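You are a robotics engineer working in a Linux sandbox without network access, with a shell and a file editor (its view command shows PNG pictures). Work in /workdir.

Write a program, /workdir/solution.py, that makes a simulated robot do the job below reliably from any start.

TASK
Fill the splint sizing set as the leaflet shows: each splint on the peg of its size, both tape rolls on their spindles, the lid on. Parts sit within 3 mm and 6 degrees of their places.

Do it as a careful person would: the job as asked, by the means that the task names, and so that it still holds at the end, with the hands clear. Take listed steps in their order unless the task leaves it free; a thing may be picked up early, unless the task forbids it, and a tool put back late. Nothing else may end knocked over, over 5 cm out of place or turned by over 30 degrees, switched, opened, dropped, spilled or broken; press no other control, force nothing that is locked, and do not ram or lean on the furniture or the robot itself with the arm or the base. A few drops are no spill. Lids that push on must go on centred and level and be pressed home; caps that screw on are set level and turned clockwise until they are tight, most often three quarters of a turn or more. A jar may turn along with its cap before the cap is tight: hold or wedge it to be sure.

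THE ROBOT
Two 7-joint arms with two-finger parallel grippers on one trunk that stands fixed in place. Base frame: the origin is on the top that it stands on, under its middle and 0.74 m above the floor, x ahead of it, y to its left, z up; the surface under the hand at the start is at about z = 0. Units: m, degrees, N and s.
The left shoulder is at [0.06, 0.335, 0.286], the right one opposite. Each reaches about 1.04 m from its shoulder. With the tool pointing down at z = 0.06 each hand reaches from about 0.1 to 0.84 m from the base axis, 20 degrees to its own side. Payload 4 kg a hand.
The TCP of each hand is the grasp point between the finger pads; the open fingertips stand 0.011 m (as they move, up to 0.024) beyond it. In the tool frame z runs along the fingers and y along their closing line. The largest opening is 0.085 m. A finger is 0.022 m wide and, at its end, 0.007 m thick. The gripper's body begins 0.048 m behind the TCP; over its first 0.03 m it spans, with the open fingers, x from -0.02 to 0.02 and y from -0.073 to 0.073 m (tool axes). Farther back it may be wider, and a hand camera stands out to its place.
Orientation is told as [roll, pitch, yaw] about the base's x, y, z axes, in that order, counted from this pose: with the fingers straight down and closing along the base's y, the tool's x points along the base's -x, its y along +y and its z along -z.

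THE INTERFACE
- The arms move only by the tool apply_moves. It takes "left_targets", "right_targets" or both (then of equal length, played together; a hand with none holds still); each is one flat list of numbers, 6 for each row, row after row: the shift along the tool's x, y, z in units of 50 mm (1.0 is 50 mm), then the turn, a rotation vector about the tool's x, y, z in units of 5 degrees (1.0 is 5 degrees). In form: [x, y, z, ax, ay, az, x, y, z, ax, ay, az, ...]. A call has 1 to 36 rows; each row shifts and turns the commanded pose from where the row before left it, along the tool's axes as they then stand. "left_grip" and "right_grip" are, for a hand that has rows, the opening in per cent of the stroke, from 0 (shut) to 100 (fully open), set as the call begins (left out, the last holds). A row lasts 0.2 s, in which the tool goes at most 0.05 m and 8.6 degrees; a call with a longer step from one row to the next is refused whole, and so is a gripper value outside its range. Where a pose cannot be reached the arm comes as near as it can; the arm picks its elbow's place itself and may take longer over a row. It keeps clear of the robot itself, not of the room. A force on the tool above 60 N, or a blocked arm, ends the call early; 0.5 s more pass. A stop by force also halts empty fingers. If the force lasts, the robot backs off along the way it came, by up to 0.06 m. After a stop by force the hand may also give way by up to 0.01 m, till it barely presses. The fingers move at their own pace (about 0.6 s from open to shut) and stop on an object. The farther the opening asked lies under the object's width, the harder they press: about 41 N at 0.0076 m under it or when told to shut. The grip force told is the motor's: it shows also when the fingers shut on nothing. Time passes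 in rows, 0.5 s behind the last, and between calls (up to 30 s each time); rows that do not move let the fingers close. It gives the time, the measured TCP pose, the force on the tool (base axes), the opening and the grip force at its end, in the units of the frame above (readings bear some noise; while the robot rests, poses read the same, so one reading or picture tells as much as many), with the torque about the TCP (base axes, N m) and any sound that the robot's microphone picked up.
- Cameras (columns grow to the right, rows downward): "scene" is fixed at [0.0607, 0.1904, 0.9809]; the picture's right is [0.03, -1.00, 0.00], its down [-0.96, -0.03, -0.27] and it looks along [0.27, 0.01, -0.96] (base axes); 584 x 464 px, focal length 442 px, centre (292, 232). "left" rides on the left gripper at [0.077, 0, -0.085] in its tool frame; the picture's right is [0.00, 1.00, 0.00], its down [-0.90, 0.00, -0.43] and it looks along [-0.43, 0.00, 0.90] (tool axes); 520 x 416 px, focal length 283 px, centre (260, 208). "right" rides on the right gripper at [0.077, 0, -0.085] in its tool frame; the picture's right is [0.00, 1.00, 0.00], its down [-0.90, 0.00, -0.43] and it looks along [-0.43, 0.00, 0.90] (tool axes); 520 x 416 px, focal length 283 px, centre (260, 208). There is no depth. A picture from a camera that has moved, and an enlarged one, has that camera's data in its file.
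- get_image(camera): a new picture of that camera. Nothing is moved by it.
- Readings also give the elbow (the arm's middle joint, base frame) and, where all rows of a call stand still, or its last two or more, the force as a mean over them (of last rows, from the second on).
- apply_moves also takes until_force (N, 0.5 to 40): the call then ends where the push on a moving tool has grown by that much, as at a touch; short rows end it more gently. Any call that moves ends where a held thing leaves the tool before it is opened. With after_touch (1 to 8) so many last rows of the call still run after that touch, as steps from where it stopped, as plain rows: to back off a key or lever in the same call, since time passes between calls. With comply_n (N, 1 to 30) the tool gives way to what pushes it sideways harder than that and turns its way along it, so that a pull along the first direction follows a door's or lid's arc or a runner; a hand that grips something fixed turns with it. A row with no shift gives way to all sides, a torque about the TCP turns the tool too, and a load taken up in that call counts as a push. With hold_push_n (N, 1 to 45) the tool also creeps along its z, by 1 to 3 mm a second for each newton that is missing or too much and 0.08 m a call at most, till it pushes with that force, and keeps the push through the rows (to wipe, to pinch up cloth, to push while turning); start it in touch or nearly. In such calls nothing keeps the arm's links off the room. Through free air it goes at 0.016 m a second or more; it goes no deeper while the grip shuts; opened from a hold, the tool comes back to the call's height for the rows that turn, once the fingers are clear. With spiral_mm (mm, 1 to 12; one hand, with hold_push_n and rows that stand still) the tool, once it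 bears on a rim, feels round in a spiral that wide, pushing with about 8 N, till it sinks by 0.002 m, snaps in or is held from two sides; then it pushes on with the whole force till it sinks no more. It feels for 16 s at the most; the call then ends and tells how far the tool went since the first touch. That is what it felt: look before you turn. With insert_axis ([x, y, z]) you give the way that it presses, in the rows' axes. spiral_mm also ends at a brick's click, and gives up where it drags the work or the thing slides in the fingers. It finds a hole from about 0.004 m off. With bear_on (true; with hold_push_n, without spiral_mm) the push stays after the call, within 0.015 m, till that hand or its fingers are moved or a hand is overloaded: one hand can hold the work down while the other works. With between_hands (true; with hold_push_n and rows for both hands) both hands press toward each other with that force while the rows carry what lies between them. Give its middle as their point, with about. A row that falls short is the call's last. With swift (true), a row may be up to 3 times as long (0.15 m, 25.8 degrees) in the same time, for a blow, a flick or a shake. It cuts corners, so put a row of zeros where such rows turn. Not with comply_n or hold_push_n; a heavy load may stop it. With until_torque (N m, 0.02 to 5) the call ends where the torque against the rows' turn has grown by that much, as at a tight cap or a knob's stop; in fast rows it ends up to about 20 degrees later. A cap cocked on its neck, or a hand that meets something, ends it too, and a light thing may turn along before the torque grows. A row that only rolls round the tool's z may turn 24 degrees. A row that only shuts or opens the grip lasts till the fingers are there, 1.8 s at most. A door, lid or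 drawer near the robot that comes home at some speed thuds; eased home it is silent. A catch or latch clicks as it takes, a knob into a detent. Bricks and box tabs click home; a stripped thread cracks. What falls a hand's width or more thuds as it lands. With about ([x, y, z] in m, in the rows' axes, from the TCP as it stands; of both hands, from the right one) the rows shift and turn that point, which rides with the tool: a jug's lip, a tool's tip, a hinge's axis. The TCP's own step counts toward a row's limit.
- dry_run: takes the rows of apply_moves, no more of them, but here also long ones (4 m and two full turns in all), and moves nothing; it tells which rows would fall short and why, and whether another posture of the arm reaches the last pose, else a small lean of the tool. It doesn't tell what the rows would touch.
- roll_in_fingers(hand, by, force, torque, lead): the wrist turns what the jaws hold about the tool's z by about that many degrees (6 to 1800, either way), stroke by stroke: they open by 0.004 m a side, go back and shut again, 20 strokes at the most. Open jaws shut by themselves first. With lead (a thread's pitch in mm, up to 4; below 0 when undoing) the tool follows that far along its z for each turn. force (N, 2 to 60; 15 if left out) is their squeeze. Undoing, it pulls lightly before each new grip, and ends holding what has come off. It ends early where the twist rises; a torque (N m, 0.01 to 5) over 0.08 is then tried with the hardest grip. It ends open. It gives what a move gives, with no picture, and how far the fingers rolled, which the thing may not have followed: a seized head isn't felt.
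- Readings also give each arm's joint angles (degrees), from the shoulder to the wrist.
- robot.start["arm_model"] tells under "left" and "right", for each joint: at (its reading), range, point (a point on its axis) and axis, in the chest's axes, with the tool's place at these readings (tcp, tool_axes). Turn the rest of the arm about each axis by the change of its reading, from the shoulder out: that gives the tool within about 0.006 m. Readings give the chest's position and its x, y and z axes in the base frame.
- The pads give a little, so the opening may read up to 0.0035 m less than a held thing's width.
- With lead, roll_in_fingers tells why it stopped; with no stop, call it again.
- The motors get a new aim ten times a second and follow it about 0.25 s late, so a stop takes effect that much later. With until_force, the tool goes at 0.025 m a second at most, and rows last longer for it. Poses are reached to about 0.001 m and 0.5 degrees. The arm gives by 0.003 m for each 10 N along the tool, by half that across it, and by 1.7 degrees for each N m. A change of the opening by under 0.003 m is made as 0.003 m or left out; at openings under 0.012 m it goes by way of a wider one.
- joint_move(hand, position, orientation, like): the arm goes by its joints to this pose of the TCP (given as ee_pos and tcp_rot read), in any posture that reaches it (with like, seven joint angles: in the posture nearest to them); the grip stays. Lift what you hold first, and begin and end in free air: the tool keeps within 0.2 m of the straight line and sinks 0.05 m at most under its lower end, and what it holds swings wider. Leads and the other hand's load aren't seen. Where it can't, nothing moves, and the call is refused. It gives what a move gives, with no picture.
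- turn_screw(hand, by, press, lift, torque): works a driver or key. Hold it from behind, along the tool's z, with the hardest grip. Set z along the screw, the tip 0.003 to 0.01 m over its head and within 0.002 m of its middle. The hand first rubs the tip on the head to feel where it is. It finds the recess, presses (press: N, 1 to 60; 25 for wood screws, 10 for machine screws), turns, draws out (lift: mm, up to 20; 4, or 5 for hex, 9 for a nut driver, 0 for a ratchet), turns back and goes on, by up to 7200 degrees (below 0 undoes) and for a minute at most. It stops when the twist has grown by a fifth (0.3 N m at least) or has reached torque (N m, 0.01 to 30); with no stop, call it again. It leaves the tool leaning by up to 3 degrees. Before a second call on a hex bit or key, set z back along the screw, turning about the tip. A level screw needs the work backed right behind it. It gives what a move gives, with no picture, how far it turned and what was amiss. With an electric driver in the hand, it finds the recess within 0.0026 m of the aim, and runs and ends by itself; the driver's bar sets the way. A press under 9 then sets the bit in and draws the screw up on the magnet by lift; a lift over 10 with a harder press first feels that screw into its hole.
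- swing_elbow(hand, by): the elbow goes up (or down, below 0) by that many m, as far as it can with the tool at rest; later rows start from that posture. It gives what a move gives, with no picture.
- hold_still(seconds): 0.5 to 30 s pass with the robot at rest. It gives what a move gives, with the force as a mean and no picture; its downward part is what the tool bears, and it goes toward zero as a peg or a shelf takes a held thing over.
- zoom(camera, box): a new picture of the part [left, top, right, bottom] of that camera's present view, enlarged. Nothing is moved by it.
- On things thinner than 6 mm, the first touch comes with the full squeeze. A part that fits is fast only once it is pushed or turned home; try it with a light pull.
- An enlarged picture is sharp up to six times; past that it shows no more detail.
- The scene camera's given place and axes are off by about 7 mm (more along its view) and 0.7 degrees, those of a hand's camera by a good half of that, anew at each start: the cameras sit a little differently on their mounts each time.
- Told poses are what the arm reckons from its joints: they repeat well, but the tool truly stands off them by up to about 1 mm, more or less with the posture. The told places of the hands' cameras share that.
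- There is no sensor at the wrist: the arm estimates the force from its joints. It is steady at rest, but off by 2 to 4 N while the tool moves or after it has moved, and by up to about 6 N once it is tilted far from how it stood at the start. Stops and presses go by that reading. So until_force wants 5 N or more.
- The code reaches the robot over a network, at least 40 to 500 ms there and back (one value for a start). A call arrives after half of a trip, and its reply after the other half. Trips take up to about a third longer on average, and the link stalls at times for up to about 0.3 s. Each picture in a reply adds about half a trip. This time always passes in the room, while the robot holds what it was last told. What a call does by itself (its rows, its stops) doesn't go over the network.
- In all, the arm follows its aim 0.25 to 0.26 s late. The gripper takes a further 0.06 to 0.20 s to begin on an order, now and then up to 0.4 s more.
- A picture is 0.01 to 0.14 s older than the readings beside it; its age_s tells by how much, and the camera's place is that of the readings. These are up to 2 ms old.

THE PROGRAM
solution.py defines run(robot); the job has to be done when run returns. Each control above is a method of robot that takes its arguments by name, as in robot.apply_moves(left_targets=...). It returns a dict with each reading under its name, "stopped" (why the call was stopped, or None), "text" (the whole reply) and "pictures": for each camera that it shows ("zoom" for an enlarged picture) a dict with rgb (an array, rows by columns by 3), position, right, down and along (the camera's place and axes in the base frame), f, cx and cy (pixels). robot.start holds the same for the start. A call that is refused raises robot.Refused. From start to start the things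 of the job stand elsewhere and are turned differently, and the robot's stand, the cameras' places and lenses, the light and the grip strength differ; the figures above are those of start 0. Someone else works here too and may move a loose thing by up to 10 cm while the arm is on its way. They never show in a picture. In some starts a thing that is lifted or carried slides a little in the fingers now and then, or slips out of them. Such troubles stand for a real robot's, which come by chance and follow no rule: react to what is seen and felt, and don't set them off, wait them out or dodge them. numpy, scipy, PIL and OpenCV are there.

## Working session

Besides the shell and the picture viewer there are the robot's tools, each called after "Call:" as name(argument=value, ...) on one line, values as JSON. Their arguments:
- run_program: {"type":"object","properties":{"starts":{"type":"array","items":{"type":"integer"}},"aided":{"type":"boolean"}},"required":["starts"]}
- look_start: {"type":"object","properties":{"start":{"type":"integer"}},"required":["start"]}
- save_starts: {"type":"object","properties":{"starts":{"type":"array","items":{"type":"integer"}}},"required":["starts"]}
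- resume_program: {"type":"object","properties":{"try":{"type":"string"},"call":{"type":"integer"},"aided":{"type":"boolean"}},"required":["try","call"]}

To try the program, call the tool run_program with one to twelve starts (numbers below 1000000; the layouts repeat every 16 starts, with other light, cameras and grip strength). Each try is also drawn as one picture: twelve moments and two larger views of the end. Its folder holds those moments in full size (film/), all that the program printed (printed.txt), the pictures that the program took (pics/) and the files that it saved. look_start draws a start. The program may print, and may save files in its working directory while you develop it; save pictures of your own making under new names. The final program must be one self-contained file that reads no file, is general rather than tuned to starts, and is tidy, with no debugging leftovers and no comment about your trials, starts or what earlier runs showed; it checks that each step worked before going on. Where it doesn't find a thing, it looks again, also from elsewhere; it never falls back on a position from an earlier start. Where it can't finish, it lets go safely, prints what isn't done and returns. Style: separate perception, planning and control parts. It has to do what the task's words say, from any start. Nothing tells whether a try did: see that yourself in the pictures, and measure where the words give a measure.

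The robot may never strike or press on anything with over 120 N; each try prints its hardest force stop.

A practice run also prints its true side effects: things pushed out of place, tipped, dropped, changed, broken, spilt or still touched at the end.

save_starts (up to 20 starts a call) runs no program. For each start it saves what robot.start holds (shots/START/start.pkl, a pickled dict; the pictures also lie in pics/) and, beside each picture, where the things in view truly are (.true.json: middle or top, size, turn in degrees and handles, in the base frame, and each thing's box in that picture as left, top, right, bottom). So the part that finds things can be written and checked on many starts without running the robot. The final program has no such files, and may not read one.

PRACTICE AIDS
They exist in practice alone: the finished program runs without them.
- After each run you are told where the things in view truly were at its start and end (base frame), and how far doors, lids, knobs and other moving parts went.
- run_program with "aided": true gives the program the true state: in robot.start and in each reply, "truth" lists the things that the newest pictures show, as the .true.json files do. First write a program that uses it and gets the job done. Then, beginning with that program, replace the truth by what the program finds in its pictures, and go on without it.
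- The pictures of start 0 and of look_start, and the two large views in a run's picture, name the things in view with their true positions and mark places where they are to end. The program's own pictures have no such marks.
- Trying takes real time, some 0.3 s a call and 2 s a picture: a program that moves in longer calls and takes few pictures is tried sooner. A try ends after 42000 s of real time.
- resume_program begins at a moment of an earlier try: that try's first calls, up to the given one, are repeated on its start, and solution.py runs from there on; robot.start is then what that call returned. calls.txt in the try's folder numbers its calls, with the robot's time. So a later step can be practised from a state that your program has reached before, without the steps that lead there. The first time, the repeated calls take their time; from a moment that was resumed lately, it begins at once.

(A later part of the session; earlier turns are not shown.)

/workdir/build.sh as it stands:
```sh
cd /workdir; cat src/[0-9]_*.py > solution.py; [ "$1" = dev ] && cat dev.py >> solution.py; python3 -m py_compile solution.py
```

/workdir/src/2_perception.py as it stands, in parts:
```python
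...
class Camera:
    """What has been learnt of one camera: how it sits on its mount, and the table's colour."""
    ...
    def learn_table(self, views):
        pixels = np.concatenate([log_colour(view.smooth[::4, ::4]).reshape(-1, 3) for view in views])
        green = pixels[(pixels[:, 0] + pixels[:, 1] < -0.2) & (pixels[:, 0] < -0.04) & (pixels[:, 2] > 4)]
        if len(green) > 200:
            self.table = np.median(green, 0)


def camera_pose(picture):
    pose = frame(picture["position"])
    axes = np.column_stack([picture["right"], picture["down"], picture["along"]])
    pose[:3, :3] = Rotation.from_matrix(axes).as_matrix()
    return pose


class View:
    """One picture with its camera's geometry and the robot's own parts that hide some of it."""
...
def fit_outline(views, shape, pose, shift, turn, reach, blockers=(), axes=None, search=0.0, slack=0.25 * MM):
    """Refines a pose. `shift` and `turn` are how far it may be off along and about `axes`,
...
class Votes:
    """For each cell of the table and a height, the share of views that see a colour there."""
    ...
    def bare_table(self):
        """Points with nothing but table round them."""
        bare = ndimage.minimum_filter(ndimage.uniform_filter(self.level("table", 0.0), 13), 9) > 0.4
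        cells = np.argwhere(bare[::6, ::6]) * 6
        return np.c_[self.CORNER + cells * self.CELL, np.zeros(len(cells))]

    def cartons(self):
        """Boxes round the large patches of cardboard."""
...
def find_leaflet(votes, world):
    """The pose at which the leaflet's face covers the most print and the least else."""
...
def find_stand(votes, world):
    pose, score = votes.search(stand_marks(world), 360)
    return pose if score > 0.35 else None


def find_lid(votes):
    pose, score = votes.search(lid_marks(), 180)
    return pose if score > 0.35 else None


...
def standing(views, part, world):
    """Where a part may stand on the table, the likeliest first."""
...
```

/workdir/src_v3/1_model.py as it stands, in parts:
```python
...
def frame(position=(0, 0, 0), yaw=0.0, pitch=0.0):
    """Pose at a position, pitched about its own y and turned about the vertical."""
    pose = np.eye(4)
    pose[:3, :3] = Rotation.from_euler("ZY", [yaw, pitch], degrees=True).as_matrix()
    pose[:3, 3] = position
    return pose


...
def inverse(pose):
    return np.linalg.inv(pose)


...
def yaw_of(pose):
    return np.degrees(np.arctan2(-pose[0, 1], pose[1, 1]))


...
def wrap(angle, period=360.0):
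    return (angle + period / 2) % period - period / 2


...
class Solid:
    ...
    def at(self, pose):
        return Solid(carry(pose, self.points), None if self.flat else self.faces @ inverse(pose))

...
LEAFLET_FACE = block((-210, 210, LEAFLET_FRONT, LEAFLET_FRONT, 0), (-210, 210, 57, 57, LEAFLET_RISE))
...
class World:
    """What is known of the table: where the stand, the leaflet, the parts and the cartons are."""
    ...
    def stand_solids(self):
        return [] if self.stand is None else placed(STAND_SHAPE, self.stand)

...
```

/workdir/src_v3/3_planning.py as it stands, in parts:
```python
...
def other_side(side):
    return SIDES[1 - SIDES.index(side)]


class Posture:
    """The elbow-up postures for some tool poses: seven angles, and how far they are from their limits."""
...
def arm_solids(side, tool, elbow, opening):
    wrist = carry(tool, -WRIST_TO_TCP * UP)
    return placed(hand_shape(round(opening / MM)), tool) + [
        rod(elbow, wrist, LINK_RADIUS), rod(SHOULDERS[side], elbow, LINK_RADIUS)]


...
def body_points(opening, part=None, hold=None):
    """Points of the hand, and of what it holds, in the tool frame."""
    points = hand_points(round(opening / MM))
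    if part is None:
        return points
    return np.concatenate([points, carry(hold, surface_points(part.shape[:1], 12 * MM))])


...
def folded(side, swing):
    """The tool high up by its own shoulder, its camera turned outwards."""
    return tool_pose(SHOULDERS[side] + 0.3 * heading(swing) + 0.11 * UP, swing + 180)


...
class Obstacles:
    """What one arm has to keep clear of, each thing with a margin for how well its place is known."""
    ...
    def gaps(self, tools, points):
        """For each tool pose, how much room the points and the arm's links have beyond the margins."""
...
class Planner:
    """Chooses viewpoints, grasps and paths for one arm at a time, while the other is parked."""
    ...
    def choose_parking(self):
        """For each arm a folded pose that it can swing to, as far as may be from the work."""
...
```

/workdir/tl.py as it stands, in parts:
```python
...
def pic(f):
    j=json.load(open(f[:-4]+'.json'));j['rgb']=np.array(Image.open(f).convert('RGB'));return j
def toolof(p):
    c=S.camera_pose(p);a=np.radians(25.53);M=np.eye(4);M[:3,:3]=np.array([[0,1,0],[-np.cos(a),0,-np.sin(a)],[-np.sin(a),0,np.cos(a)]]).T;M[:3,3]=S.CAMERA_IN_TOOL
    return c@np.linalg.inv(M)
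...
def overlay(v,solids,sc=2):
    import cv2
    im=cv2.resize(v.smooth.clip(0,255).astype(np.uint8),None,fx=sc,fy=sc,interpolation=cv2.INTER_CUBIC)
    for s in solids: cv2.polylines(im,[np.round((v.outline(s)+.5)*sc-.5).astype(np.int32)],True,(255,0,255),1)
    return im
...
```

```bash
cd /workdir && sed -n 1,400p runs/018_start45/dev.txt | grep -v "SPIN\|best_spin" | sed -n 12,50p | cut -c1-190; echo; grep -n "red" runs/018_start45/dev.txt | grep -v SPIN | head -14 | cut -c1-190
```

```text
[50s c33] calibrate_mount [3.5 3.5 9.2] [2.2 0.4 0. ]/10 [335.9 204.3   0. ] y-134.0 t0.0
[53s c35] untwist from [  3.1  38.   29.6  83.6 -13.   63.3 -86.8] rise 0.00
[56s c36] turn_joints left -> [  21.6   36.    -2.    83.     8.2   62.3 -103.9] want [  20.3   36.     0.    83.     6.7   62.3 -102.9] err[-0.5  0.2 -0.2]
[56s c36] drive left [533. 539. 166.] y-60 l6 roll -104 elb 11
[56s c38] fit_resting black [531.7 536.8   0. ] y-0.0 t0.0 sup 0.86 seen 1.00 | true-est [-0.7 -0.8 -0.1] y3 tilt 0/0
[60s c40] untwist from [ 48.5  36.7 -37.1  90.8  23.8  55.    5.1] rise 0.00
[63s c41] turn_joints left -> [26.1 31.2 -0.4 91.9 -3.3 51.6 27.6] want [25.5 31.2  0.  91.9 -3.3 51.6 27.4] err[-0.   0.2 -0.2]
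[63s c41] drive left [526. 537. 166.] y180 l6 roll 28 elb 7
[63s c43] fit_resting black [532.2 536.8   0. ] y-0.0 t0.0 sup 0.87 seen 1.00 | true-est [-1.2 -0.8 -0.1] y3 tilt 0/0
[63s c43] transfer == black splint (size 8) left yaw 136 lean -0 spin 0 goal [332.4 157.5  22. ] y-134.0 t0.0
[66s c45] drive left [532. 537. 122.] y136 l-0 roll 61 elb 34
[66s c47] fit_resting black [532.1 536.    0. ] y4.0 t0.0 sup 0.93 seen 1.00 | true-est [-1.1 -0.  -0.1] y-1 tilt 0/0
[72s c50] feel_towards short -0.1 err[-0.  -0.  -0.1]
[74s c51] set_opening 25.3 -> 28.8 F 16.6
[74s c53] fit_held black d[-0.7  0.1  0.2] rot[-0.  -0.9  0. ] sup 0.94 seen 0.53 col 0.42 | true-est [-1.1 -0.  -0.1] y-1 tilt 0/0
[78s c57]   stop: apply_moves stopped in row 4 (left hand): the held thing left the tool; the commanded pose is now the measured one
[78s c57]   ~ drive the left arm was stopped (stopped in row 4 (left hand): the held thing left the tool; the commanded pose is now the measured one)
[78s c57]   !! advance the left arm was stopped (stopped in row 4 (left hand): the held thing left the tool; the commanded pose is now the measured one)
[79s c59] drive left [526. 442. 166.] y120 l6 roll 71 elb 54
[79s c60] ## TRUTH moved red [416. 395.  23.] (95.0, 0) -> [336. 334.  12.] -62.0 90
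[84s c63] drive left [416. 435. 166.] y-120 l6 roll -45 elb 20
[84s c65] fit_fallen black [376.4 456.5  14.9] y-13.5 t90.0 sup 0.63 seen 1.00 | true-est [3.2 2.8 0.1] y89 tilt 98/90
[84s c65] examine black True
[86s c67] drive left [400. 445. 154.] y-120 l6 roll -42 elb 20
[86s c69] fit_resting black [381.5 458.2  14.9] y-10.8 t90.0 sup 0.71 seen 1.00 | true-est [-2.2 -0.1  0.1] y87 tilt 98/90
[86s c69] transfer == black splint (size 8) left yaw 169 lean -0 spin None goal [394.5 539.3  14.9] y-20.0 t90.0
[89s c71] drive left [403. 454. 122.] y169 l-0 roll 28 elb 15
[89s c73] fit_resting black [379.5 459.8  14.9] y-11.9 t90.0 sup 0.81 seen 1.00 | true-est [-0.1 -1.2  0.1] y88 tilt 98/90
[96s c76] feel_towards short 0.1 err[-0.2 -0.3  0.1]
[98s c77] set_opening 25.3 -> 28.8 F 16.6
[98s c79] fit_held black d[-0.9 -0.   1.9] rot[ 0.1 -7.9 -0.5] sup 0.93 seen 0.61 col 0.74 | true-est [ 0.  -0.8  0.1] y88 tilt 97/90
[102s c83] drive left [414. 532. 127.] y160 l8 roll 56 elb 31 w 28.8 F 17.5
[102s c85] fit_held black d[ 0.8  0.  -0.8] rot[ 0.   1.2 -0.1] sup 0.95 seen 0.60 col 0.79 | true-est [ 0.6 -1.1  1.9] y90 tilt 89/90
[110s c88] feel_towards short 0.5 err[ 0.6 -0.3  0.5]
[110s c89] set_opening 40.8 -> 40.7 F 0.0
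[112s c92] fit_resting black [398.7 537.9  14.9] y-18.9 t90.0 sup 0.72 seen 1.00 | true-est [-0.4 -1.1  0.1] y86 tilt 98/90
[112s c92] transfer == black splint (size 8) left yaw 161 lean -46 spin None goal [480. 530.   0.] y-80.0 t0.0
[115s c94] drive left [522. 496. 123.] y161 l-46 roll 28 elb 3
[115s c96] fit_resting black [398.1 537.8  14.9] y-19.3 t90.0 sup 0.62 seen 1.00 | true-est [ 0.3 -0.8  0.1] y86 tilt 98/90

1:[25s c19] survey [335. 205.   0.] y-135.0 t0.0 leaf [598.4 -30.9   0. ] y-133.4 t0.0 black[531. 544.] green[602. 234.] blue[264. 344.] purple[206.  68.] red[416. 388.] orange[179. 284.] ye
33:[78s c57]   stop: apply_moves stopped in row 4 (left hand): the held thing left the tool; the commanded pose is now the measured one
34:[78s c57]   ~ drive the left arm was stopped (stopped in row 4 (left hand): the held thing left the tool; the commanded pose is now the measured one)
35:[78s c57]   !! advance the left arm was stopped (stopped in row 4 (left hand): the held thing left the tool; the commanded pose is now the measured one)
37:[79s c60] ## TRUTH moved red [416. 395.  23.] (95.0, 0) -> [336. 334.  12.] -62.0 90
178:[288s c244] fit_resting red [415.4 398.4   0. ] y0.0 t0.0 sup 0.11 seen 1.00 | true-est [-79.4 -64.4 -10.8] y-62 tilt 90/0
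182:[294s c249] fit_resting red [412.2 391.7   0. ] y0.0 t0.0 sup 0.13 seen 1.00 | true-est [-76.2 -57.7 -10.8] y-62 tilt 90/0
185:[296s c253] fit_resting red [330.1 330.2   0. ] y-0.0 t0.0 sup 0.47 seen 1.00 | true-est [  5.9   3.8 -10.8] y-62 tilt 90/0
188:[303s c261] fit_fallen red [316.7 323.5  11.7] y28.3 t90.0 sup 0.78 seen 1.00 | true-est [-0.8 -0.3  0.3] y-90 tilt 90/90
189:[303s c261] examine red True
190:[303s c263] fit_resting red [317.2 323.1  11.7] y28.8 t90.0 sup 0.94 seen 1.00 | true-est [-1.1 -0.   0.3] y-91 tilt 90/90
191:[303s c263] transfer == red splint (size 4) None
192:[303s c263]   !! advance no hand can take the red splint (size 4)
193:[303s c265] fit_resting red [317.1 323.1  11.7] y28.7 t90.0 sup 0.93 seen 1.00 | true-est [-1.2 -0.   0.3] y-91 tilt 90/90
```

```bash
cd /workdir && grep -v "SPIN\|best_spin" runs/018_start44/dev.txt | sed -n '1,2p;14,50p' | cut -c1-230; echo ...; grep -n "stop:" runs/018_start44/dev.txt | cut -c1-200;  grep -n "black" runs/018_start44/dev.txt | grep -v SPIN | tail -32 | cut -c1-190
```

```text
[28s c19] survey [350. 185.   0.] y66.0 t0.0 leaf [ 360.1 -286.2    0. ] y171.6 t0.0 black[705. 117.] green[500.  53.] blue[218.  -9.] purple[ 48. -88.] red[584. -81.] orange[196.  26.] yellow[199. 262.] white[578.  75.] tape[635.
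[36s c21] drive right [ 320. -480.  396.] y150 l0 roll 10 elb 25
[56s c35] fit_stand [347.4 197.2  -0.6] y64.9 t1.2 sup 0.46 seen 0.81
[59s c37] drive left [377. 170. 274.] y150 l6 roll 4 elb 7
[59s c38] fit_stand [347.6 194.3 -10.2] y64.8 t0.2 sup 0.96 seen 0.87
[61s c40] drive left [346. 196. 171.] y135 l6 roll 24 elb 9
[61s c41] fit_stand [348.9 194.9 -10.1] y64.8 t0.3 sup 0.98 seen 0.82
[66s c43] drive left [351. 195. 171.] y15 l6 roll 137 elb 48
[66s c44] fit_stand [356.3 184.8 -10. ] y64.7 t0.3 sup 0.97 seen 0.84
[69s c46] drive left [364. 255. 157.] y75 l30 roll 133 elb 40
[69s c47] fit_stand [354.6 187.4 -11.1] y64.9 t0.2 sup 0.95 seen 0.84
[69s c47] calibrate_mount [  3.6  -2.9 -11.3] [-2.1  2.   0.5]/10 [349.7 187.7   0. ] y64.8 t0.0
[73s c49] drive left [703. 122. 166.] y105 l6 roll 63 elb 5
[73s c51] fit_resting black [700.7 111.2   0. ] y-0.0 t0.0 sup 0.80 seen 1.00 | true-est [ 0.3  0.8 -0.1] y94 tilt 0/0
[73s c51] transfer == black splint (size 8) left yaw 71 lean 8 spin 0 goal [337.9 233.1  22. ] y64.8 t0.0
[76s c53] drive left [705. 125. 123.] y71 l8 roll 96 elb 11
[76s c55] fit_resting black [700.5 111.5   0. ] y95.1 t0.0 sup 0.85 seen 1.00 | true-est [ 0.5  0.5 -0.1] y-1 tilt 0/0
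[83s c58] feel_towards short -0.8 err[ 0.3 -0.4 -0.7]
[84s c59] set_opening 25.3 -> 29.7 F 18.3
[84s c61] fit_held black d[-0.2  0.1  0.8] rot[ 0.3 -0.5  0. ] sup 0.79 seen 0.63 col 0.56 | true-est [ 0.   0.7 -0.1] y-1 tilt 0/0
[88s c63]   stop: apply_moves stopped in row 2 (left hand): the held thing left the tool; the commanded pose is now the measured one
[88s c63]   !! advance the left arm was stopped (stopped in row 2 (left hand): the held thing left the tool; the commanded pose is now the measured one)
[89s c65] drive left [703. 115. 166.] y75 l6 roll 90 elb 5
[94s c69] untwist from [-34.8  43.6  29.   72.4 -18.9  63.5 -21.1] rise 0.00
[96s c70] turn_joints left -> [-20.2  42.    0.6  71.2   3.4  62.  -36.3] want [-20.1  41.9   0.   71.5   3.8  61.7 -36.8] err[-0.   0.4  0. ]
[96s c70] drive left [627. 142. 166.] y-165 l6 roll -36 elb 5
[101s c73] drive left [636. 140. 166.] y-45 l6 roll -143 elb 57
[101s c74] examine black False
[104s c76] drive left [700. 104. 166.] y-105 l6 roll -92 elb 23
[104s c78] fit_resting black [698.4 107.5   0. ] y95.1 t0.0 sup 0.14 seen 1.00 | true-est [-183.4  -76.5  -12.1] y-171 tilt 98/0
[109s c80] drive left [698. 114. 166.] y135 l6 roll 25 elb 23
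[109s c82] fit_resting black [704.2 113.5   0. ] y95.1 t0.0 sup 0.18 seen 1.00 | true-est [-189.2  -82.5  -12.1] y-171 tilt 98/0
[109s c82] guesses [array([522.,  27.])]
[113s c84] drive left [521.  32. 166.] y105 l6 roll 37 elb 50
[113s c86] fit_resting black [526.6  28.8   0. ] y-0.0 t0.0 sup 0.37 seen 1.00 | true-est [-11.6   2.2 -12.1] y-76 tilt 98/0
[115s c88] drive left [521.  32. 166.] y105 l6 roll 37 elb 50
[120s c92] drive left [509.  20. 166.] y-135 l6 roll -76 elb 42
[120s c94] fit_fallen black [492.9  12.4  14.9] y41.6 t90.0 sup 0.58 seen 1.00 | true-est [1.9 0.6 0.1] y-118 tilt 98/90
[124s c96] drive left [443.  47. 195.] y165 l30 roll -53 elb 25
...
4:[41s c25]   stop: apply_moves stopped in row 2 (right hand): the force on the tool passed its limit at 67 N (the readings are from after the stop); the commande
35:[88s c63]   stop: apply_moves stopped in row 2 (left hand): the held thing left the tool; the commanded pose is now the measured one
184:[315s c249]   stop: apply_moves stopped in row 13 (right hand): the force on the tool changed by as much as was asked; the commanded pose now lies on the row's li
215:[374s c287]   stop: apply_moves stopped in row 20 (left hand): the force on the tool changed by as much as was asked; the commanded pose now lies on the row's lin
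97:[170s c144]   !! advance no hand can take the black splint (size 8)
102:[187s c153] fit_fallen black [494.4  12.1  14.9] y42.5 t90.0 sup 0.59 seen 1.00 | true-est [0.6 0.5 0.1] y-118 tilt 98/90
104:[191s c157] fit_fallen black [494.3  12.1  14.9] y42.6 t90.0 sup 0.57 seen 1.00 | true-est [0.7 0.5 0.1] y-119 tilt 98/90
106:[194s c161] fit_fallen black [494.2  12.2  14.9] y41.8 t90.0 sup 0.60 seen 1.00 | true-est [0.6 0.7 0.1] y-118 tilt 98/90
107:[194s c161] examine black False
108:[194s c163] fit_resting black [493.1  11.5  14.9] y41.4 t90.0 sup 0.68 seen 1.00 | true-est [1.5 1.6 0.1] y-117 tilt 98/90
109:[194s c163] transfer == black splint (size 8) None
110:[194s c163]   !! advance no hand can take the black splint (size 8)
111:[194s c165] fit_resting black [493.1  11.6  14.9] y41.0 t90.0 sup 0.66 seen 1.00 | true-est [1.4 1.6 0.1] y-117 tilt 98/90
112:[194s c165] transfer == black splint (size 8) None
113:[194s c165]   !! advance no hand can take the black splint (size 8)
114:[194s c167] fit_resting black [492.6  11.1  14.9] y41.1 t90.0 sup 0.72 seen 1.00 | true-est [1.9 2.  0.1] y-117 tilt 98/90
115:[194s c167] transfer == black splint (size 8) None
116:[194s c167]   !! advance no hand can take the black splint (size 8)
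407:[661s c519] fit_fallen black [495.   12.9  14.9] y41.8 t90.0 sup 0.68 seen 1.00 | true-est [-0.3 -0.   0.1] y-118 tilt 98/90
408:[661s c519] examine black True
409:[661s c521] fit_resting black [495.3  13.4  14.9] y40.9 t90.0 sup 0.76 seen 1.00 | true-est [-0.9 -0.1  0.1] y-117 tilt 98/90
410:[661s c521] transfer == black splint (size 8) left yaw -139 lean -46 spin None goal [510.  80.   0.] y40.0 t0.0
413:[676s c529] fit_resting black [495.8  14.2  14.9] y40.8 t90.0 sup 0.68 seen 1.00 | true-est [-1.4 -1.   0.1] y-117 tilt 98/90
416:[684s c535] fit_held black d[-1.1 -0.1  1.7] rot[-0.3 -7.7 -0.4] sup 0.81 seen 0.62 col 0.58 | true-est [-1.4 -0.9  0.1] y-117 tilt 98/90
418:[692s c541] fit_held black d[-0.8 -0.1  1.1] rot[-0.2 -0.5 -0.3] sup 0.98 seen 0.64 col 0.67 | true-est [ 0.1 -0.6 -0.1] y-15 tilt 1/0
421:[703s c548] fit_resting black [510.2  78.9   0. ] y40.0 t0.0 sup 0.79 seen 1.00 | true-est [ 0.8  0.1 -0.1] y-15 tilt 0/0
425:[703s c548] transfer == black splint (size 8) left yaw -113 lean 8 spin 0 goal [339.1 234.2  22. ] y64.9 t0.0
427:[706s c552] fit_resting black [511.1  79.6   0. ] y24.6 t0.0 sup 0.71 seen 1.00 | true-est [-0.1 -0.6 -0.1] y0 tilt 0/0
430:[715s c558] fit_held black d[-1.1 -0.1  2. ] rot[-0.2  0.2 -0. ] sup 0.89 seen 0.58 col 0.74 | true-est [-0.2 -0.6 -0.1] y0 tilt 0/0
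432:[722s c564] fit_held black d[-0.4 -0.2  1.2] rot[-0.1 -0.4 -0. ] sup 0.97 seen 0.57 col 0.89 | true-est [ 1.2 -0.3  0.1] y0 tilt 0/0
437:[732s c571] fit_on_post black d[-0. -0.  0.] sup 0.75 seen 1.00 col 0.81 | true-est [ 1.  -0.6 -0.1] y-0 tilt 0/0
443:[737s c575] fit_on_post black d[-0.2 -0.7  0. ] sup 0.96 seen 1.00 col 0.67 | true-est [ 0.7 -0.  -0.1] y-0 tilt 0/0
447:[737s c575] in_place black splint (size 8) True [-0.7 -0.1  0. ] y0.2 t0.0
453:[744s c583] fit_on_post black d[-0.2 -0.3  0. ] sup 0.95 seen 1.00 col 0.63 | true-est [ 1.5 -0.2 -0.1] y-0 tilt 0/0
457:[744s c583] in_place black splint (size 8) True [-0.4  0.   0. ] y0.4 t0.0
522:[776s c615] TRUE black [339. 233.  49.] (65.0, 0)
```

View /workdir/runs/018_start44/film.png

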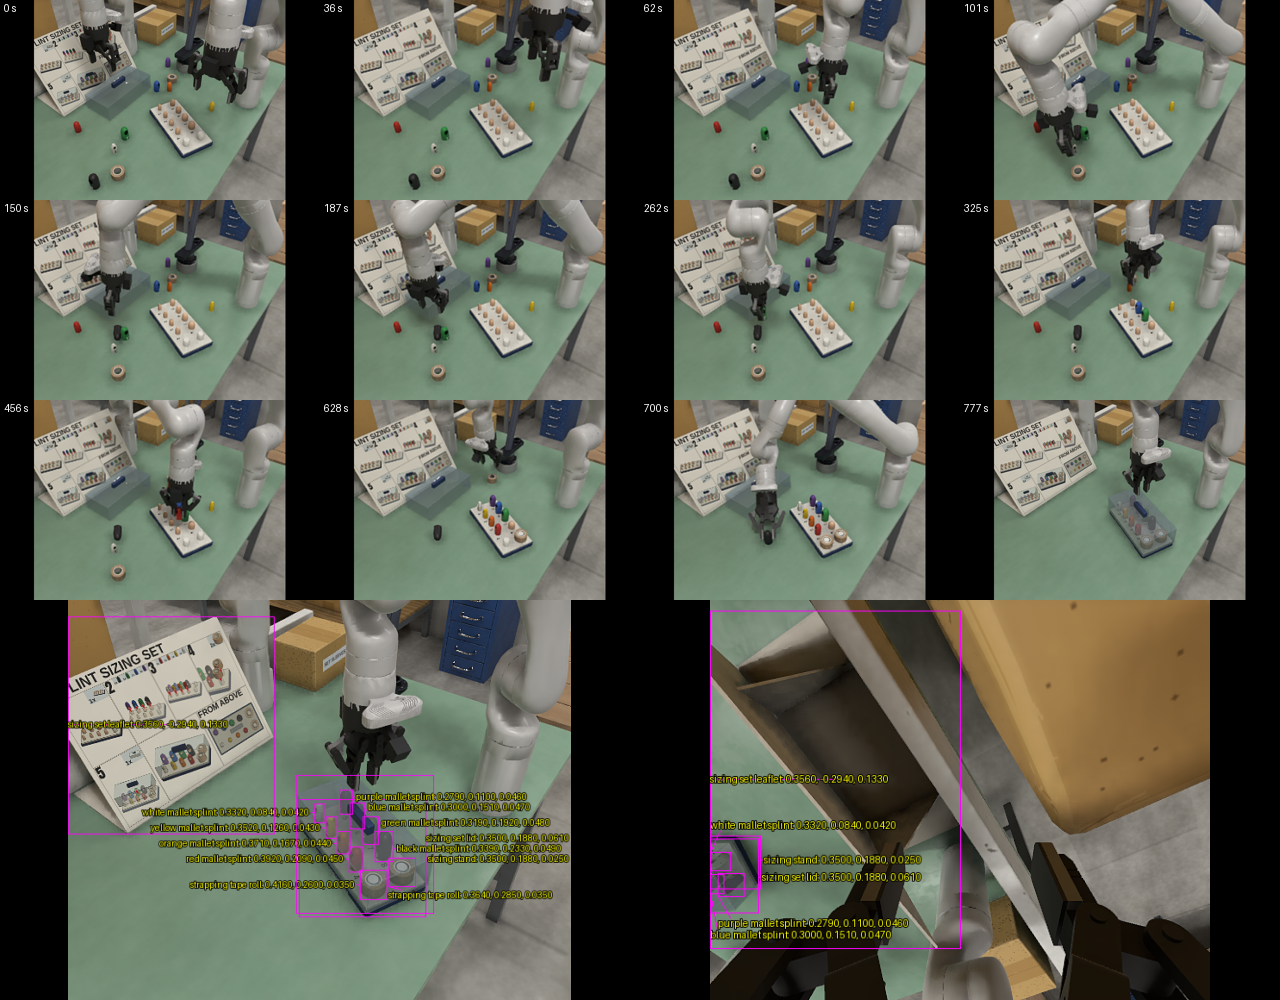

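```bash
cd /workdir && head -8 runs/018_start44/dev.txt | cut -c1-330; grep "drive right" runs/018_start44/dev.txt | head -20 | cut -c1-100; sed -n 18,32p runs/018_start44/calls.txt | cut -c1-200; head -3 runs/017_start12/dev.txt | cut -c1-250; ls runs/018_start44/pics | grep png | sort -n | head -16 | tr '\n' ' '; grep -h survey runs/01[5-8]_*/dev.txt | cut -c1-100
```

```text
[28s c19] survey [350. 185.   0.] y66.0 t0.0 leaf [ 360.1 -286.2    0. ] y171.6 t0.0 black[705. 117.] green[500.  53.] blue[218.  -9.] purple[ 48. -88.] red[584. -81.] orange[196.  26.] yellow[199. 262.] white[578.  75.] tape[635. 165.] tape[133.  -4.] navy[ 350. -110.]
[36s c21] drive right [ 320. -480.  396.] y150 l0 roll 10 elb 25
[39s c23] drive left [702. 112. 166.] y-120 l6 roll -90 elb 52
[41s c25]   stop: apply_moves stopped in row 2 (right hand): the force on the tool passed its limit at 67 N (the readings are from after the stop); the commande
[41s c25]   ~ drive the right arm was stopped (stopped in row 2 (right hand): the force on the tool passed its limit at 67 N (the readings are from after the stop); the commanded pose is now the measured one)
[42s c27] untwist from [ 11.6  -3.5 -39.2  91.9  -2.5  91.    2.6] rise 0.00
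[45s c28] turn_joints right -> [-15.8  -2.5 -13.5  90.9  -1.2  91.2   0.8] want [-30.   -1.8   0.   90.9  -0.3  90.9   0.2] err[-0.8 -0.8  3.4]
[45s c28] drive right [ 320. -480.  396.] y150 l0 roll 1 elb 9
[36s c21] drive right [ 320. -480.  396.] y150 l0 roll 10 elb 25
[45s c28] drive right [ 320. -480.  396.] y150 l0 roll 1 elb 9
[225s c182] drive right [504.  52. 165.] y-90 l6 roll -44 elb 58
[230s c185] drive right [351. 185. 171.] y-60 l6 roll -64 elb 6
[237s c189] drive right [347. 188. 171.] y180 l6 roll 66 elb 5
[240s c192] drive right [298. 136. 216.] y-135 l30 roll 50 elb 8
[243s c195] drive right [499.  56. 165.] y-165 l6 roll 31 elb 17
[250s c200] drive right [505.  58. 122.] y-59 l-0 roll -79 elb 10
[266s c212] drive right [320. 192. 131.] y-164 l0 roll 34 elb 59 w 27.3 F 17.5
[281s c224] drive right [213.  -7. 164.] y165 l6 roll 90 elb 5
[284s c228] drive right [223. -12. 122.] y143 l-0 roll 98 elb 1
[308s c244] drive right [300. 151. 132.] y17 l0 roll -134 elb 3 w 26.1 F 17.5
[325s c256] drive right [299. 146. 186.] y-105 l6 roll -13 elb 5
[330s c260] drive right [ 47. -82. 163.] y-0 l6 roll -94 elb 29
[339s c266] drive right [ 320. -480.  396.] y150 l0 roll 2 elb 15
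[394s c298] drive right [151. 138. 123.] y-77 l0 roll -12 elb 60
[415s c313] drive right [280. 109. 132.] y107 l-0 roll 136 elb 2 w 24.3 F 17.2
[429s c324] drive right [ 583. -102.  162.] y105 l6 roll 101 elb 10
[436s c329] drive right [ 580. -111.  162.] y-135 l6 roll -25 elb 8
[439s c333] drive right [ 584. -107.  123.] y-159 l-0 roll -2 elb 12
18 28.3 s get_image
19 28.6 s get_image
20 31.9 s dry_run
21 35.9 s apply_moves
22 36.1 s dry_run
23 39.4 s apply_moves
24 39.7 s dry_run
25 41.0 s apply_moves
26 41.2 s dry_run
27 42.3 s apply_moves
28 45.0 s joint_move
29 45.3 s dry_run
30 48.6 s apply_moves
31 48.8 s get_image
32 49.2 s dry_run
[25s c19] survey [350. 185.   0.] y66.0 t0.0 leaf [ 352.1 -293.9    0. ] y176.5 t0.0 black[709. 100.] green[511.  60.] blue[220.  -7.] purple[ 44. -90.] red[ 585. -112.] orange[187.  38.] yellow[195. 241.] white[569.  76.] tape[129.  11.] tape[626. 1
[31s c21] untwist from [ 41.5  -3.8 -39.2  93.1  -2.2  89.9   2.2] rise 0.00
[34s c22] turn_joints right -> [ 13.8  -2.3 -13.5  92.4  -0.4  89.9   0.2] want [-0.1 -1.9  0.  92.1  0.1 89.8 -0.1] err[ 0.3 -0.2  0.1]
000_left.png 000_right.png 000_scene.png 003_left.png 006_left.png 008_left.png 011_left.png 014_right.png 017_right.png 019_right.png 022_right.png 023_scene.png 038_left.png 043_left.png 046_left.png 049_left.png [26s c19] survey [335. 205.   0.] y-135.0 t0.0 leaf [591.4 -31.7   0. ] y-134.3 t0.0 black[532. 535.
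[27s c19] survey [210. -55.   0.] y-42.0 t0.0 leaf [502.6 129.6   0. ] y-43.8 t0.0 black[  38. -110.
[29s c19] survey [355. 210.   0.] y-135.0 t0.0 leaf [587.6 -40.2   0. ] y-132.3 t0.0 black[306. 383.
[29s c19] survey [370. 220.   0.] y-135.0 t0.0 leaf [616.2  -8.6   0. ] y-135.5 t0.0 black[351. 526.
[26s c19] survey [350. 205.   0.] y-135.0 t0.0 leaf [579.8 -45.8   0. ] y-133.6 t0.0 black[305. 366.
[25s c19] survey [365. 220.   0.] y-132.0 t0.0 leaf [593.6 -29.2   0. ] y-135.9 t0.0 black[588. 297.
[27s c19] survey [210. -55.   0.] y-42.0 t0.0 leaf [502.9 131.3   0. ] y-44.1 t0.0 black[  38. -110.
[29s c19] survey [370. 220.   0.] y-135.0 t0.0 leaf [616.6  -9.4   0. ] y-137.3 t0.0 black[355. 530.
[25s c19] survey [335. 295.   0.] y156.0 t0.0 leaf [547.5 -85.9   0. ] y-131.0 t0.0 black[418. 459.]
[26s c19] survey [250. 200.   0.] y147.0 t0.0 leaf [595.4 -39.3   0. ] y-135.8 t0.0 black[463. 482.]
[25s c19] survey [350. 185.   0.] y66.0 t0.0 leaf [ 352.1 -293.9    0. ] y176.5 t0.0 black[709. 100.
[32s c19] survey [335. 255.   0.] y-135.0 t0.0 leaf [584.8  42.7   0. ] y-139.3 t0.0 black[327. 487.
[24s c19] survey [310. 195.   0.] y-132.0 t0.0 leaf [569.7 -66.7   0. ] y-132.7 t0.0 black[454. 360.
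[25s c19] survey [325. 270.   0.] y-138.0 t0.0 leaf [543.5 -20.2   0. ] y-136.6 t0.0 black[606. 372.
[25s c19] survey [365. 230.   0.] y-138.0 t0.0 leaf [609.6 -29.2   0. ] y-133.7 t0.0 black[351. 380.
[32s c19] survey [275. 315.   0.] y-57.0 t0.0 leaf [603.6 -25.7   0. ] y-134.0 t0.0 black[553. 546.]
[31s c19] survey [370. 220.   0.] y-138.0 t0.0 leaf [592.  -37.3   0. ] y-137.1 t0.0 black[274. 333.
[27s c19] survey [325. 265.   0.] y-0.0 t0.0 leaf [578.  -40.6   0. ] y-135.6 t0.0 black[470. 471.] 
[26s c19] survey [355. 210.   0.] y-135.0 t0.0 leaf [587.5 -37.1   0. ] y-133.0 t0.0 black[312. 387.
[26s c19] survey [370. 220.   0.] y-135.0 t0.0 leaf [615.9 -12.5   0. ] y-136.2 t0.0 black[355. 531.
[30s c19] survey [330. 270.   0.] y-138.0 t0.0 leaf [546.9 -20.8   0. ] y-137.4 t0.0 black[602. 367.
[25s c19] survey [280. 315.   0.] y-57.0 t0.0 leaf [602.9 -29.5   0. ] y-133.9 t0.0 black[546. 543.]
[31s c19] survey [245. 195.   0.] y153.0 t0.0 leaf [596.5 -39.6   0. ] y-134.9 t0.0 black[463. 475.]
[28s c19] survey [350. 185.   0.] y66.0 t0.0 leaf [ 360.1 -286.2    0. ] y171.6 t0.0 black[705. 117.
[25s c19] survey [335. 205.   0.] y-135.0 t0.0 leaf [598.4 -30.9   0. ] y-133.4 t0.0 black[531. 544.
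[30s c19] survey [365. 225.   0.] y-132.0 t0.0 leaf [587.5 -25.9   0. ] y-134.5 t0.0 black[594. 293.
```

```bash
cd /workdir; cat t13.py | head -40
```

```text
from tl import *
def world(s):
    w=S.World();T=truth(s);g=lambda n:[t for t in T if n in t['name']];fr=lambda t:S.frame((*t['centre'][:2],0),t['yaw'])
    allT={}
    for f in glob.glob(f'shots/{s}/pics/*.true.json'):
        for t in json.load(open(f))['things']: allT[(t['name'],tuple(t['centre']))]=t
    T=list(allT.values())
    w.stand=fr(g('stand')[0]);w.leaflet=fr(g('leaflet')[0]);w.lid.pose=fr(g(' lid')[0])
    for p in w.parts[:8]: p.pose=fr(g(p.colour)[0])
    for p,t in zip(w.parts[8:10],g('tape')): p.pose=fr(t)
    w.bare=np.array([q for x in np.arange(-.1,.9,.03) for y in np.arange(-.6,.7,.03) if -.55<S.carry(S.inverse(w.leaflet),q:=(x,y,0))[1]<.1 and abs(S.carry(S.inverse(w.leaflet),q)[0])<.6])
    return w
if __name__=='__main__':
  for s in map(int,sys.argv[1:]):
    w=world(s);P=S.Planner(w);P.choose_parking();starts=dict(P.parking);act='left';out=f'{s} park '+str([P.parking[h][:2,3].round(2).tolist() for h in S.SIDES]);t0=time.time();tm=0
    for p in w.parts:
        out+=' | '+p.colour[:3]
        for k in range(3):
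            t1=time.time();vp=next(P.viewpoints(p.middle,.24,starts,act,subject=p),None)
            if vp is None: out+=' NOVIEW'
            tr=P.transfer(p,starts,act);tm=max(tm,time.time()-t1)
            if tr is None: out+=' NONE';break
            hold=S.inverse(tr.grasp)@p.pose;put=tr.goal@S.inverse(hold);ob=P.obstacles(tr.side,[p]);pts=S.body_points(p.width+S.PLAY);ld=S.body_points(p.width,p,hold)
            a=S.drawn_back(tr.grasp,pts);r1=P.route(ob,starts[tr.side],a,S.Posture(tr.side,starts[tr.side]).angles[0,6],pts)
            r2=P.route(ob,S.lifted(tr.grasp,ld),S.lifted(put,ld),S.Posture(tr.side,tr.grasp).angles[0,6],ld)
            out+=f" {tr.side[0].upper()}{S.lean_of(tr.grasp):.0f} g{ob.access(tr.grasp,pts)*1e3:.0f},{ob.access(put,pts)*1e3:.0f}"+(' NOROUTE1' if r1 is None else '')+(' NOROUTE2' if r2 is None else '')
            starts=dict(P.parking);act=tr.side;starts[act]=S.drawn_back(put,pts);p.pose=tr.goal
            if tr.spin is not None: p.seated=True;break
            out+=' relay'
    print(out,f'{time.time()-t0:.1f}s max {tm:.1f}',flush=True)
```

```bash
cd /workdir && cat > sv.py <<'EOF'
from tl import *
def survey(run):
    fs=sorted(glob.glob(f'runs/{run}/pics/*.png'),key=lambda f:int(os.path.basename(f).split('_')[0]))
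    fs=[f for f in fs if not os.path.basename(f).startswith('000')][:9]
    cams={k:S.Camera() for k in ('left','right','scene')}
    start={k:toolof(pic(f'runs/{run}/pics/000_{k}.png')) for k in S.SIDES}; tools=dict(start)
    views=[]
    arm=lambda s:S.arm_solids(s,tools[s],S.Posture(s,tools[s]).elbow[0],.085)
    for f in fs:
        k=f.split('_')[-1][:-4]; p=pic(f)
        if k=='scene': sol=arm('left')+arm('right')
        else: tools[k]=toolof(p); a=arm(k); sol=arm(S.other_side(k))+a[:7]+a[-1:]
        views.append(S.View(p,cams[k],S.camera_pose(p),sol))
    for c in cams.values(): c.learn_table([v for v in views if v.camera is c])
    w=S.World(); votes=S.Votes(views)
    w.stand,w.lid.pose=S.find_stand(votes,w),S.find_lid(votes); w.leaflet=S.find_leaflet(votes,w)
    w.cartons,w.bare=votes.cartons(),votes.bare_table()
    for part in w.parts[:-1]: part.pose=next((m.pose for m in S.standing(views,part,w)),None)
    return w,views,votes
if __name__=='__main__':
  for run in sys.argv[1:]:
    w,views,votes=survey(run)
    print(run,'leaf',w.leaflet[:2,3],S.yaw_of(w.leaflet)); 
    for c in w.cartons: print('carton',c.points.min(0),c.points.max(0))
    for side in S.SIDES:
        sw=np.arange(-100,101,10); tools=[S.folded(side,s) for s in sw]
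        print(side,(S.Obstacles(w,side,[]).gaps(tools,S.body_points(S.STROKE))*1e3).round().astype(int))
    P=S.Planner(w);P.choose_parking();print({k:v[:2,3] for k,v in P.parking.items()})
    import cv2
    ims=[overlay(v,[S.LEAFLET_FACE.at(w.leaflet)]+w.cartons,1) for v in views[:8]]
    Image.fromarray(np.vstack([np.hstack(ims[:4]),np.hstack(ims[4:])])).resize((1560,624)).save('m.png')
EOF
sh build.sh; python3 sv.py 017_start12 018_start44
```

```text
017_start12 leaf [ 0.3507 -0.2965] 177.8832338537685
carton [-0.09  -0.325  0.   ] [-0.02  -0.215  0.135]
carton [ 0.76 -0.35  0.  ] [ 0.83  -0.24   0.135]
carton [ 0.97  -0.135  0.   ] [1.095 0.19  0.135]
left [14 20 20 20 20 20 20 20 20 20 20 20 20 20 20 20 20 20 20 20 20]
right [-168 -169 -171 -184 -175 -182 -143 -124  -72  -21   20   20   20   20   20   20   20   20   20   20   14]
{'left': array([0.21  , 0.5898]), 'right': array([ 0.36, -0.33])}
018_start44 leaf [ 0.3586 -0.2897] 174.7115214096267
carton [-0.2869 -0.4094  0.    ] [ 0.0244 -0.1815  0.135 ]
carton [ 0.7206 -0.3562  0.    ] [ 0.9161 -0.1944  0.135 ]
carton [ 0.8  -0.41  0.  ] [ 0.855 -0.35   0.135]
carton [0.87  0.405 0.   ] [0.97  0.475 0.135]
left [14 20 20 20 20 20 20 20 20 20 20 20 20 20 20 20 20 20 20 20 20]
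right [-188 -188 -185 -173 -189 -186 -153 -129  -80  -28   16   14   11    9    7    6    4    3    3    3    3]
{'left': array([0.1626, 0.6119]), 'right': array([ 0.36, -0.33])}
```

View /workdir/m.png

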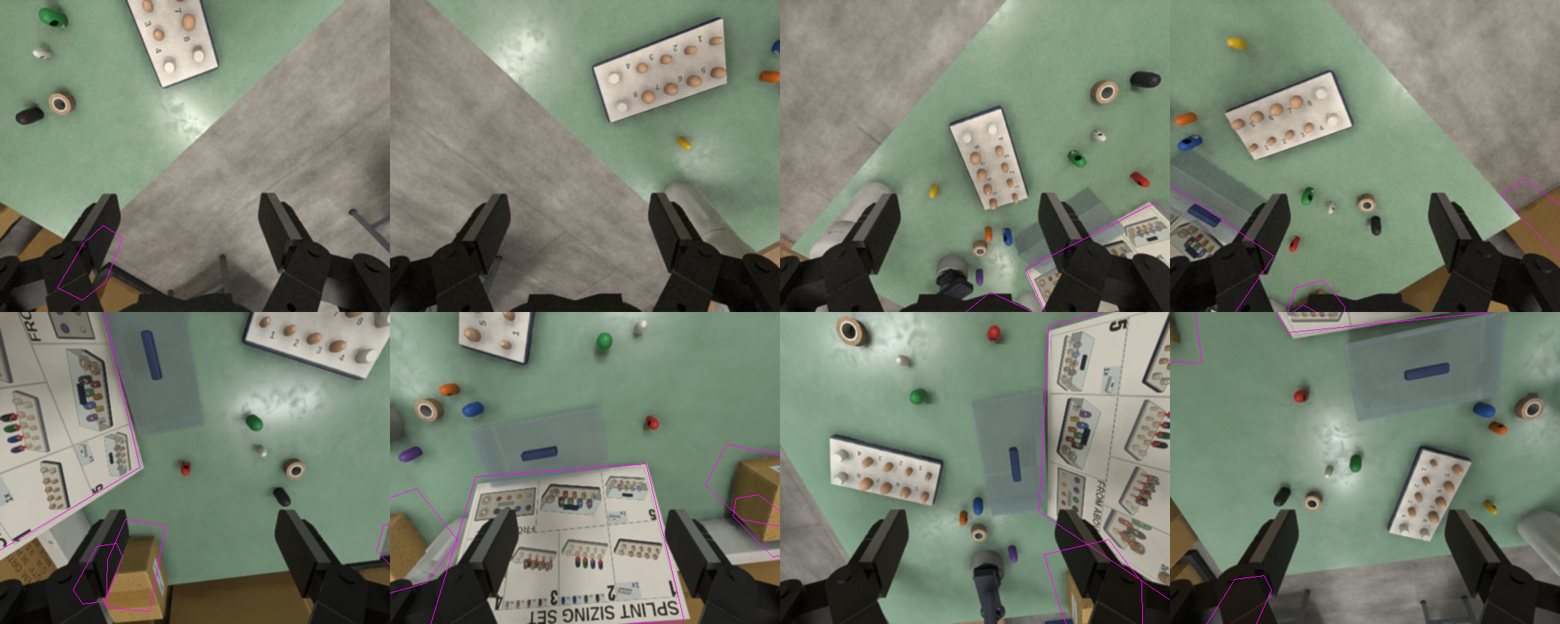

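```bash
cd /workdir && cat > t19.py <<'EOF'
from sv import *
from multiprocessing import Pool
def one(d):
    run=os.path.basename(d); s=int(run.split('start')[1])
    w,views,votes=survey(run)
    T=[t for f in glob.glob(f'shots/{s%16}/pics/*.true.json') for t in json.load(open(f))['things'] if 'leaflet' in t['name']][0]
    true=S.frame((*T['centre'][:2],0),T['yaw'])
    e=lambda p:f'{(S.inverse(true)@p)[:2,3]*1e3} {S.wrap(S.yaw_of(p)-T["yaw"]):5.1f}'
    out=f'{run:14s} {e(w.leaflet)}'
    np.set_printoptions(precision=0)
    for reach in (8,20):
        f=S.fit_outline(views,[S.LEAFLET_FACE],w.leaflet,(.02,.02,.1e-3),(.02,.02,6),reach*1e-3,w.stand_solids()+S.TRUNK,slack=3e-3)
        out+=f' | {e(f.pose)} {f.support:.2f}'
    return out
np.set_printoptions(precision=0)
with Pool(4) as p:
    for o in p.imap(one,sorted(glob.glob('runs/01[5-8]_*'))): print(o)
EOF
nproc; python3 t19.py
```

```text
2
015_start13    [ 4. -2.]   0.0 | [ 4. -0.]  -1.5 0.83 | [-1. -4.]   0.2 0.84
015_start3     [1. 3.]   2.1 | [3. 0.]   1.6 0.88 | [ 3. -2.]   0.2 0.78
015_start4     [-0.  2.]   0.9 | [3. 4.]   1.3 0.91 | [2. 6.]   0.3 0.93
015_start5     [-2. -5.]   0.1 | [-1. -1.]   0.7 0.95 | [-1. -1.]   0.7 0.95
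016_start1     [ 4. -4.]   2.1 | [3. 2.]  -0.3 0.96 | [3. 2.]  -0.3 0.96
016_start14    [1. 1.]  -0.6 | [1. 2.]  -0.1 0.82 | [2. 2.]   0.0 0.82
016_start3     [5. 4.]   1.9 | [3. 0.]   1.5 0.87 | [ 3. -2.]   0.2 0.79
016_start5     [-2. -5.]   0.1 | [-1. -1.]   0.7 0.95 | [-1. -1.]   0.7 0.95
017_start10    [3. 2.]   3.2 | [3. 1.]   0.5 0.72 | [-4.  0.]   0.6 0.79
017_start11    [-1.  1.]   0.4 | [-7.  1.]  -1.7 0.81 | [-2.  7.]  -0.5 0.91
017_start12    [5. 3.]  -0.1 | [6. 5.]  -0.1 0.92 | [-5. 10.]   4.4 0.90
017_start15    [-4. -5.]  -3.5 | [-2. -3.]   0.0 0.92 | [-2. -3.]  -0.0 0.93
017_start6     [-2.  4.]   2.1 | [-2.  5.]  -0.7 0.98 | [-2.  5.]  -0.7 0.98
017_start7     [ 3. -2.]   0.6 | [ 0. -1.]  -0.4 0.90 | [ 0. -1.]  -0.4 0.89
017_start8     [4. 2.]   0.0 | [3. 1.]   0.0 0.87 | [-2. -2.]   1.5 0.85
017_start9     [-2.  4.]   0.9 | [-1.  2.]   0.4 0.88 | [-1.  2.]   0.4 0.88
018_start32    [ 1. -1.]   0.0 | [ 0. -0.]   0.4 0.94 | [ 0. -0.]   0.4 0.94
018_start34    [-0. -2.]  -0.6 | [-1.  1.]  -0.3 0.88 | [-1.  1.]  -0.2 0.88
018_start36    [-0. -2.]  -0.5 | [ 4. -2.]  -0.0 0.76 | [ 4. -2.]  -0.0 0.75
018_start37    [ 3. -2.]   1.0 | [6. 3.]   1.3 0.85 | [-5.  2.]   1.8 0.90
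018_start39    [-0.  1.]  -0.5 | [ 3. -1.]  -0.6 0.83 | [ 3. -1.]  -0.6 0.83
018_start41    [2. 6.]   1.1 | [1. 2.]   0.9 0.93 | [1. 2.]   1.0 0.93
018_start43    [0. 1.]   0.0 | [3. 0.]   0.1 0.86 | [3. 0.]   0.1 0.85
018_start44    [-2. -4.]  -3.3 | [ 0. -3.]  -0.0 0.81 | [ 1. -3.]  -0.0 0.81
018_start45    [-3.  3.]   1.0 | [-4.  4.]   0.0 0.96 | [-4.  4.]   0.3 0.95
018_start46    [ 1. -4.]   0.3 | [1. 1.]  -0.0 0.89 | [1. 1.]   0.0 0.88
```

```bash
cd /workdir && grep -h "fit_fallen\|fit_resting.*t90" runs/01[4-8]_*/dev.txt | sed 's/\[[0-9]*s c[0-9]*\] //' | awk '{print $2, $NF}' | sort | uniq -c; grep -n "part.width" src/3_planning.py src/4_control.py | cut -c1-150
```

```text
      9 black 0/0
      1 black 0/1
      1 black 0/35
      3 black 0/5
      1 black 0/57
      1 black 0/6
      1 black 0/70
      1 black 0/76
      1 black 98/57
     28 black 98/90
      1 blue 180/0
      1 blue 180/1
      1 blue 180/2
      4 blue 180/3
      1 blue 180/4
      1 navy 0/0
      1 red 0/0
      1 red 0/1
     64 red 90/90
      1 white 0/0
      3 yellow 90/90
src/3_planning.py:150:    return [frame((*spot[:2], part.width / 2), yaw, 90) @ frame(-part.centre, spin)
src/3_planning.py:172:    return part.pose @ tool_pose(point, yaw, lean) @ frame(UP * (BEHIND_TIP - fingertip(part.width)))
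src/3_planning.py:178:             max(0.0, 2.5 * MM + pad_corner(lean) - part.width / 2))
src/3_planning.py:181:    return axis @ frame(yaw=spin, pitch=-90) @ tool @ frame(UP * (BEHIND_TIP - fingertip(part.width)))
src/3_planning.py:376:        pose, points = rests(part, spot, True, [yaw])[0], body_points(part.width + PLAY)
src/3_planning.py:398:        points, known = body_points(part.width + PLAY), {}
src/3_planning.py:418:        obstacles, points = self.obstacles(side, [part]), body_points(part.width + PLAY)
src/4_control.py:479:        opening, before = part.width + PLAY, part.pose
src/4_control.py:500:        arm.glide(lifted(arm.aim, body_points(part.width, part, arm.hold)))
src/4_control.py:503:        arm.set_opening(part.width - SQUEEZE)
src/4_control.py:506:        if not arm.gripping or arm.opening > part.width + 3 * MM:
src/4_control.py:508:            arm.set_opening(part.width + PLAY)
src/4_control.py:534:        self.robot.travel(arm, lifted(goal @ inverse(arm.hold), body_points(part.width, part, arm.hold)))
src/4_control.py:556:                arm.glide(lifted(arm.aim, body_points(part.width, part, arm.hold)), 0.015)
src/4_control.py:579:        arm.set_opening(part.width + PLAY)
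src/4_control.py:580:        arm.glide(drawn_back(arm.aim, body_points(part.width + PLAY)), 0.02)
```

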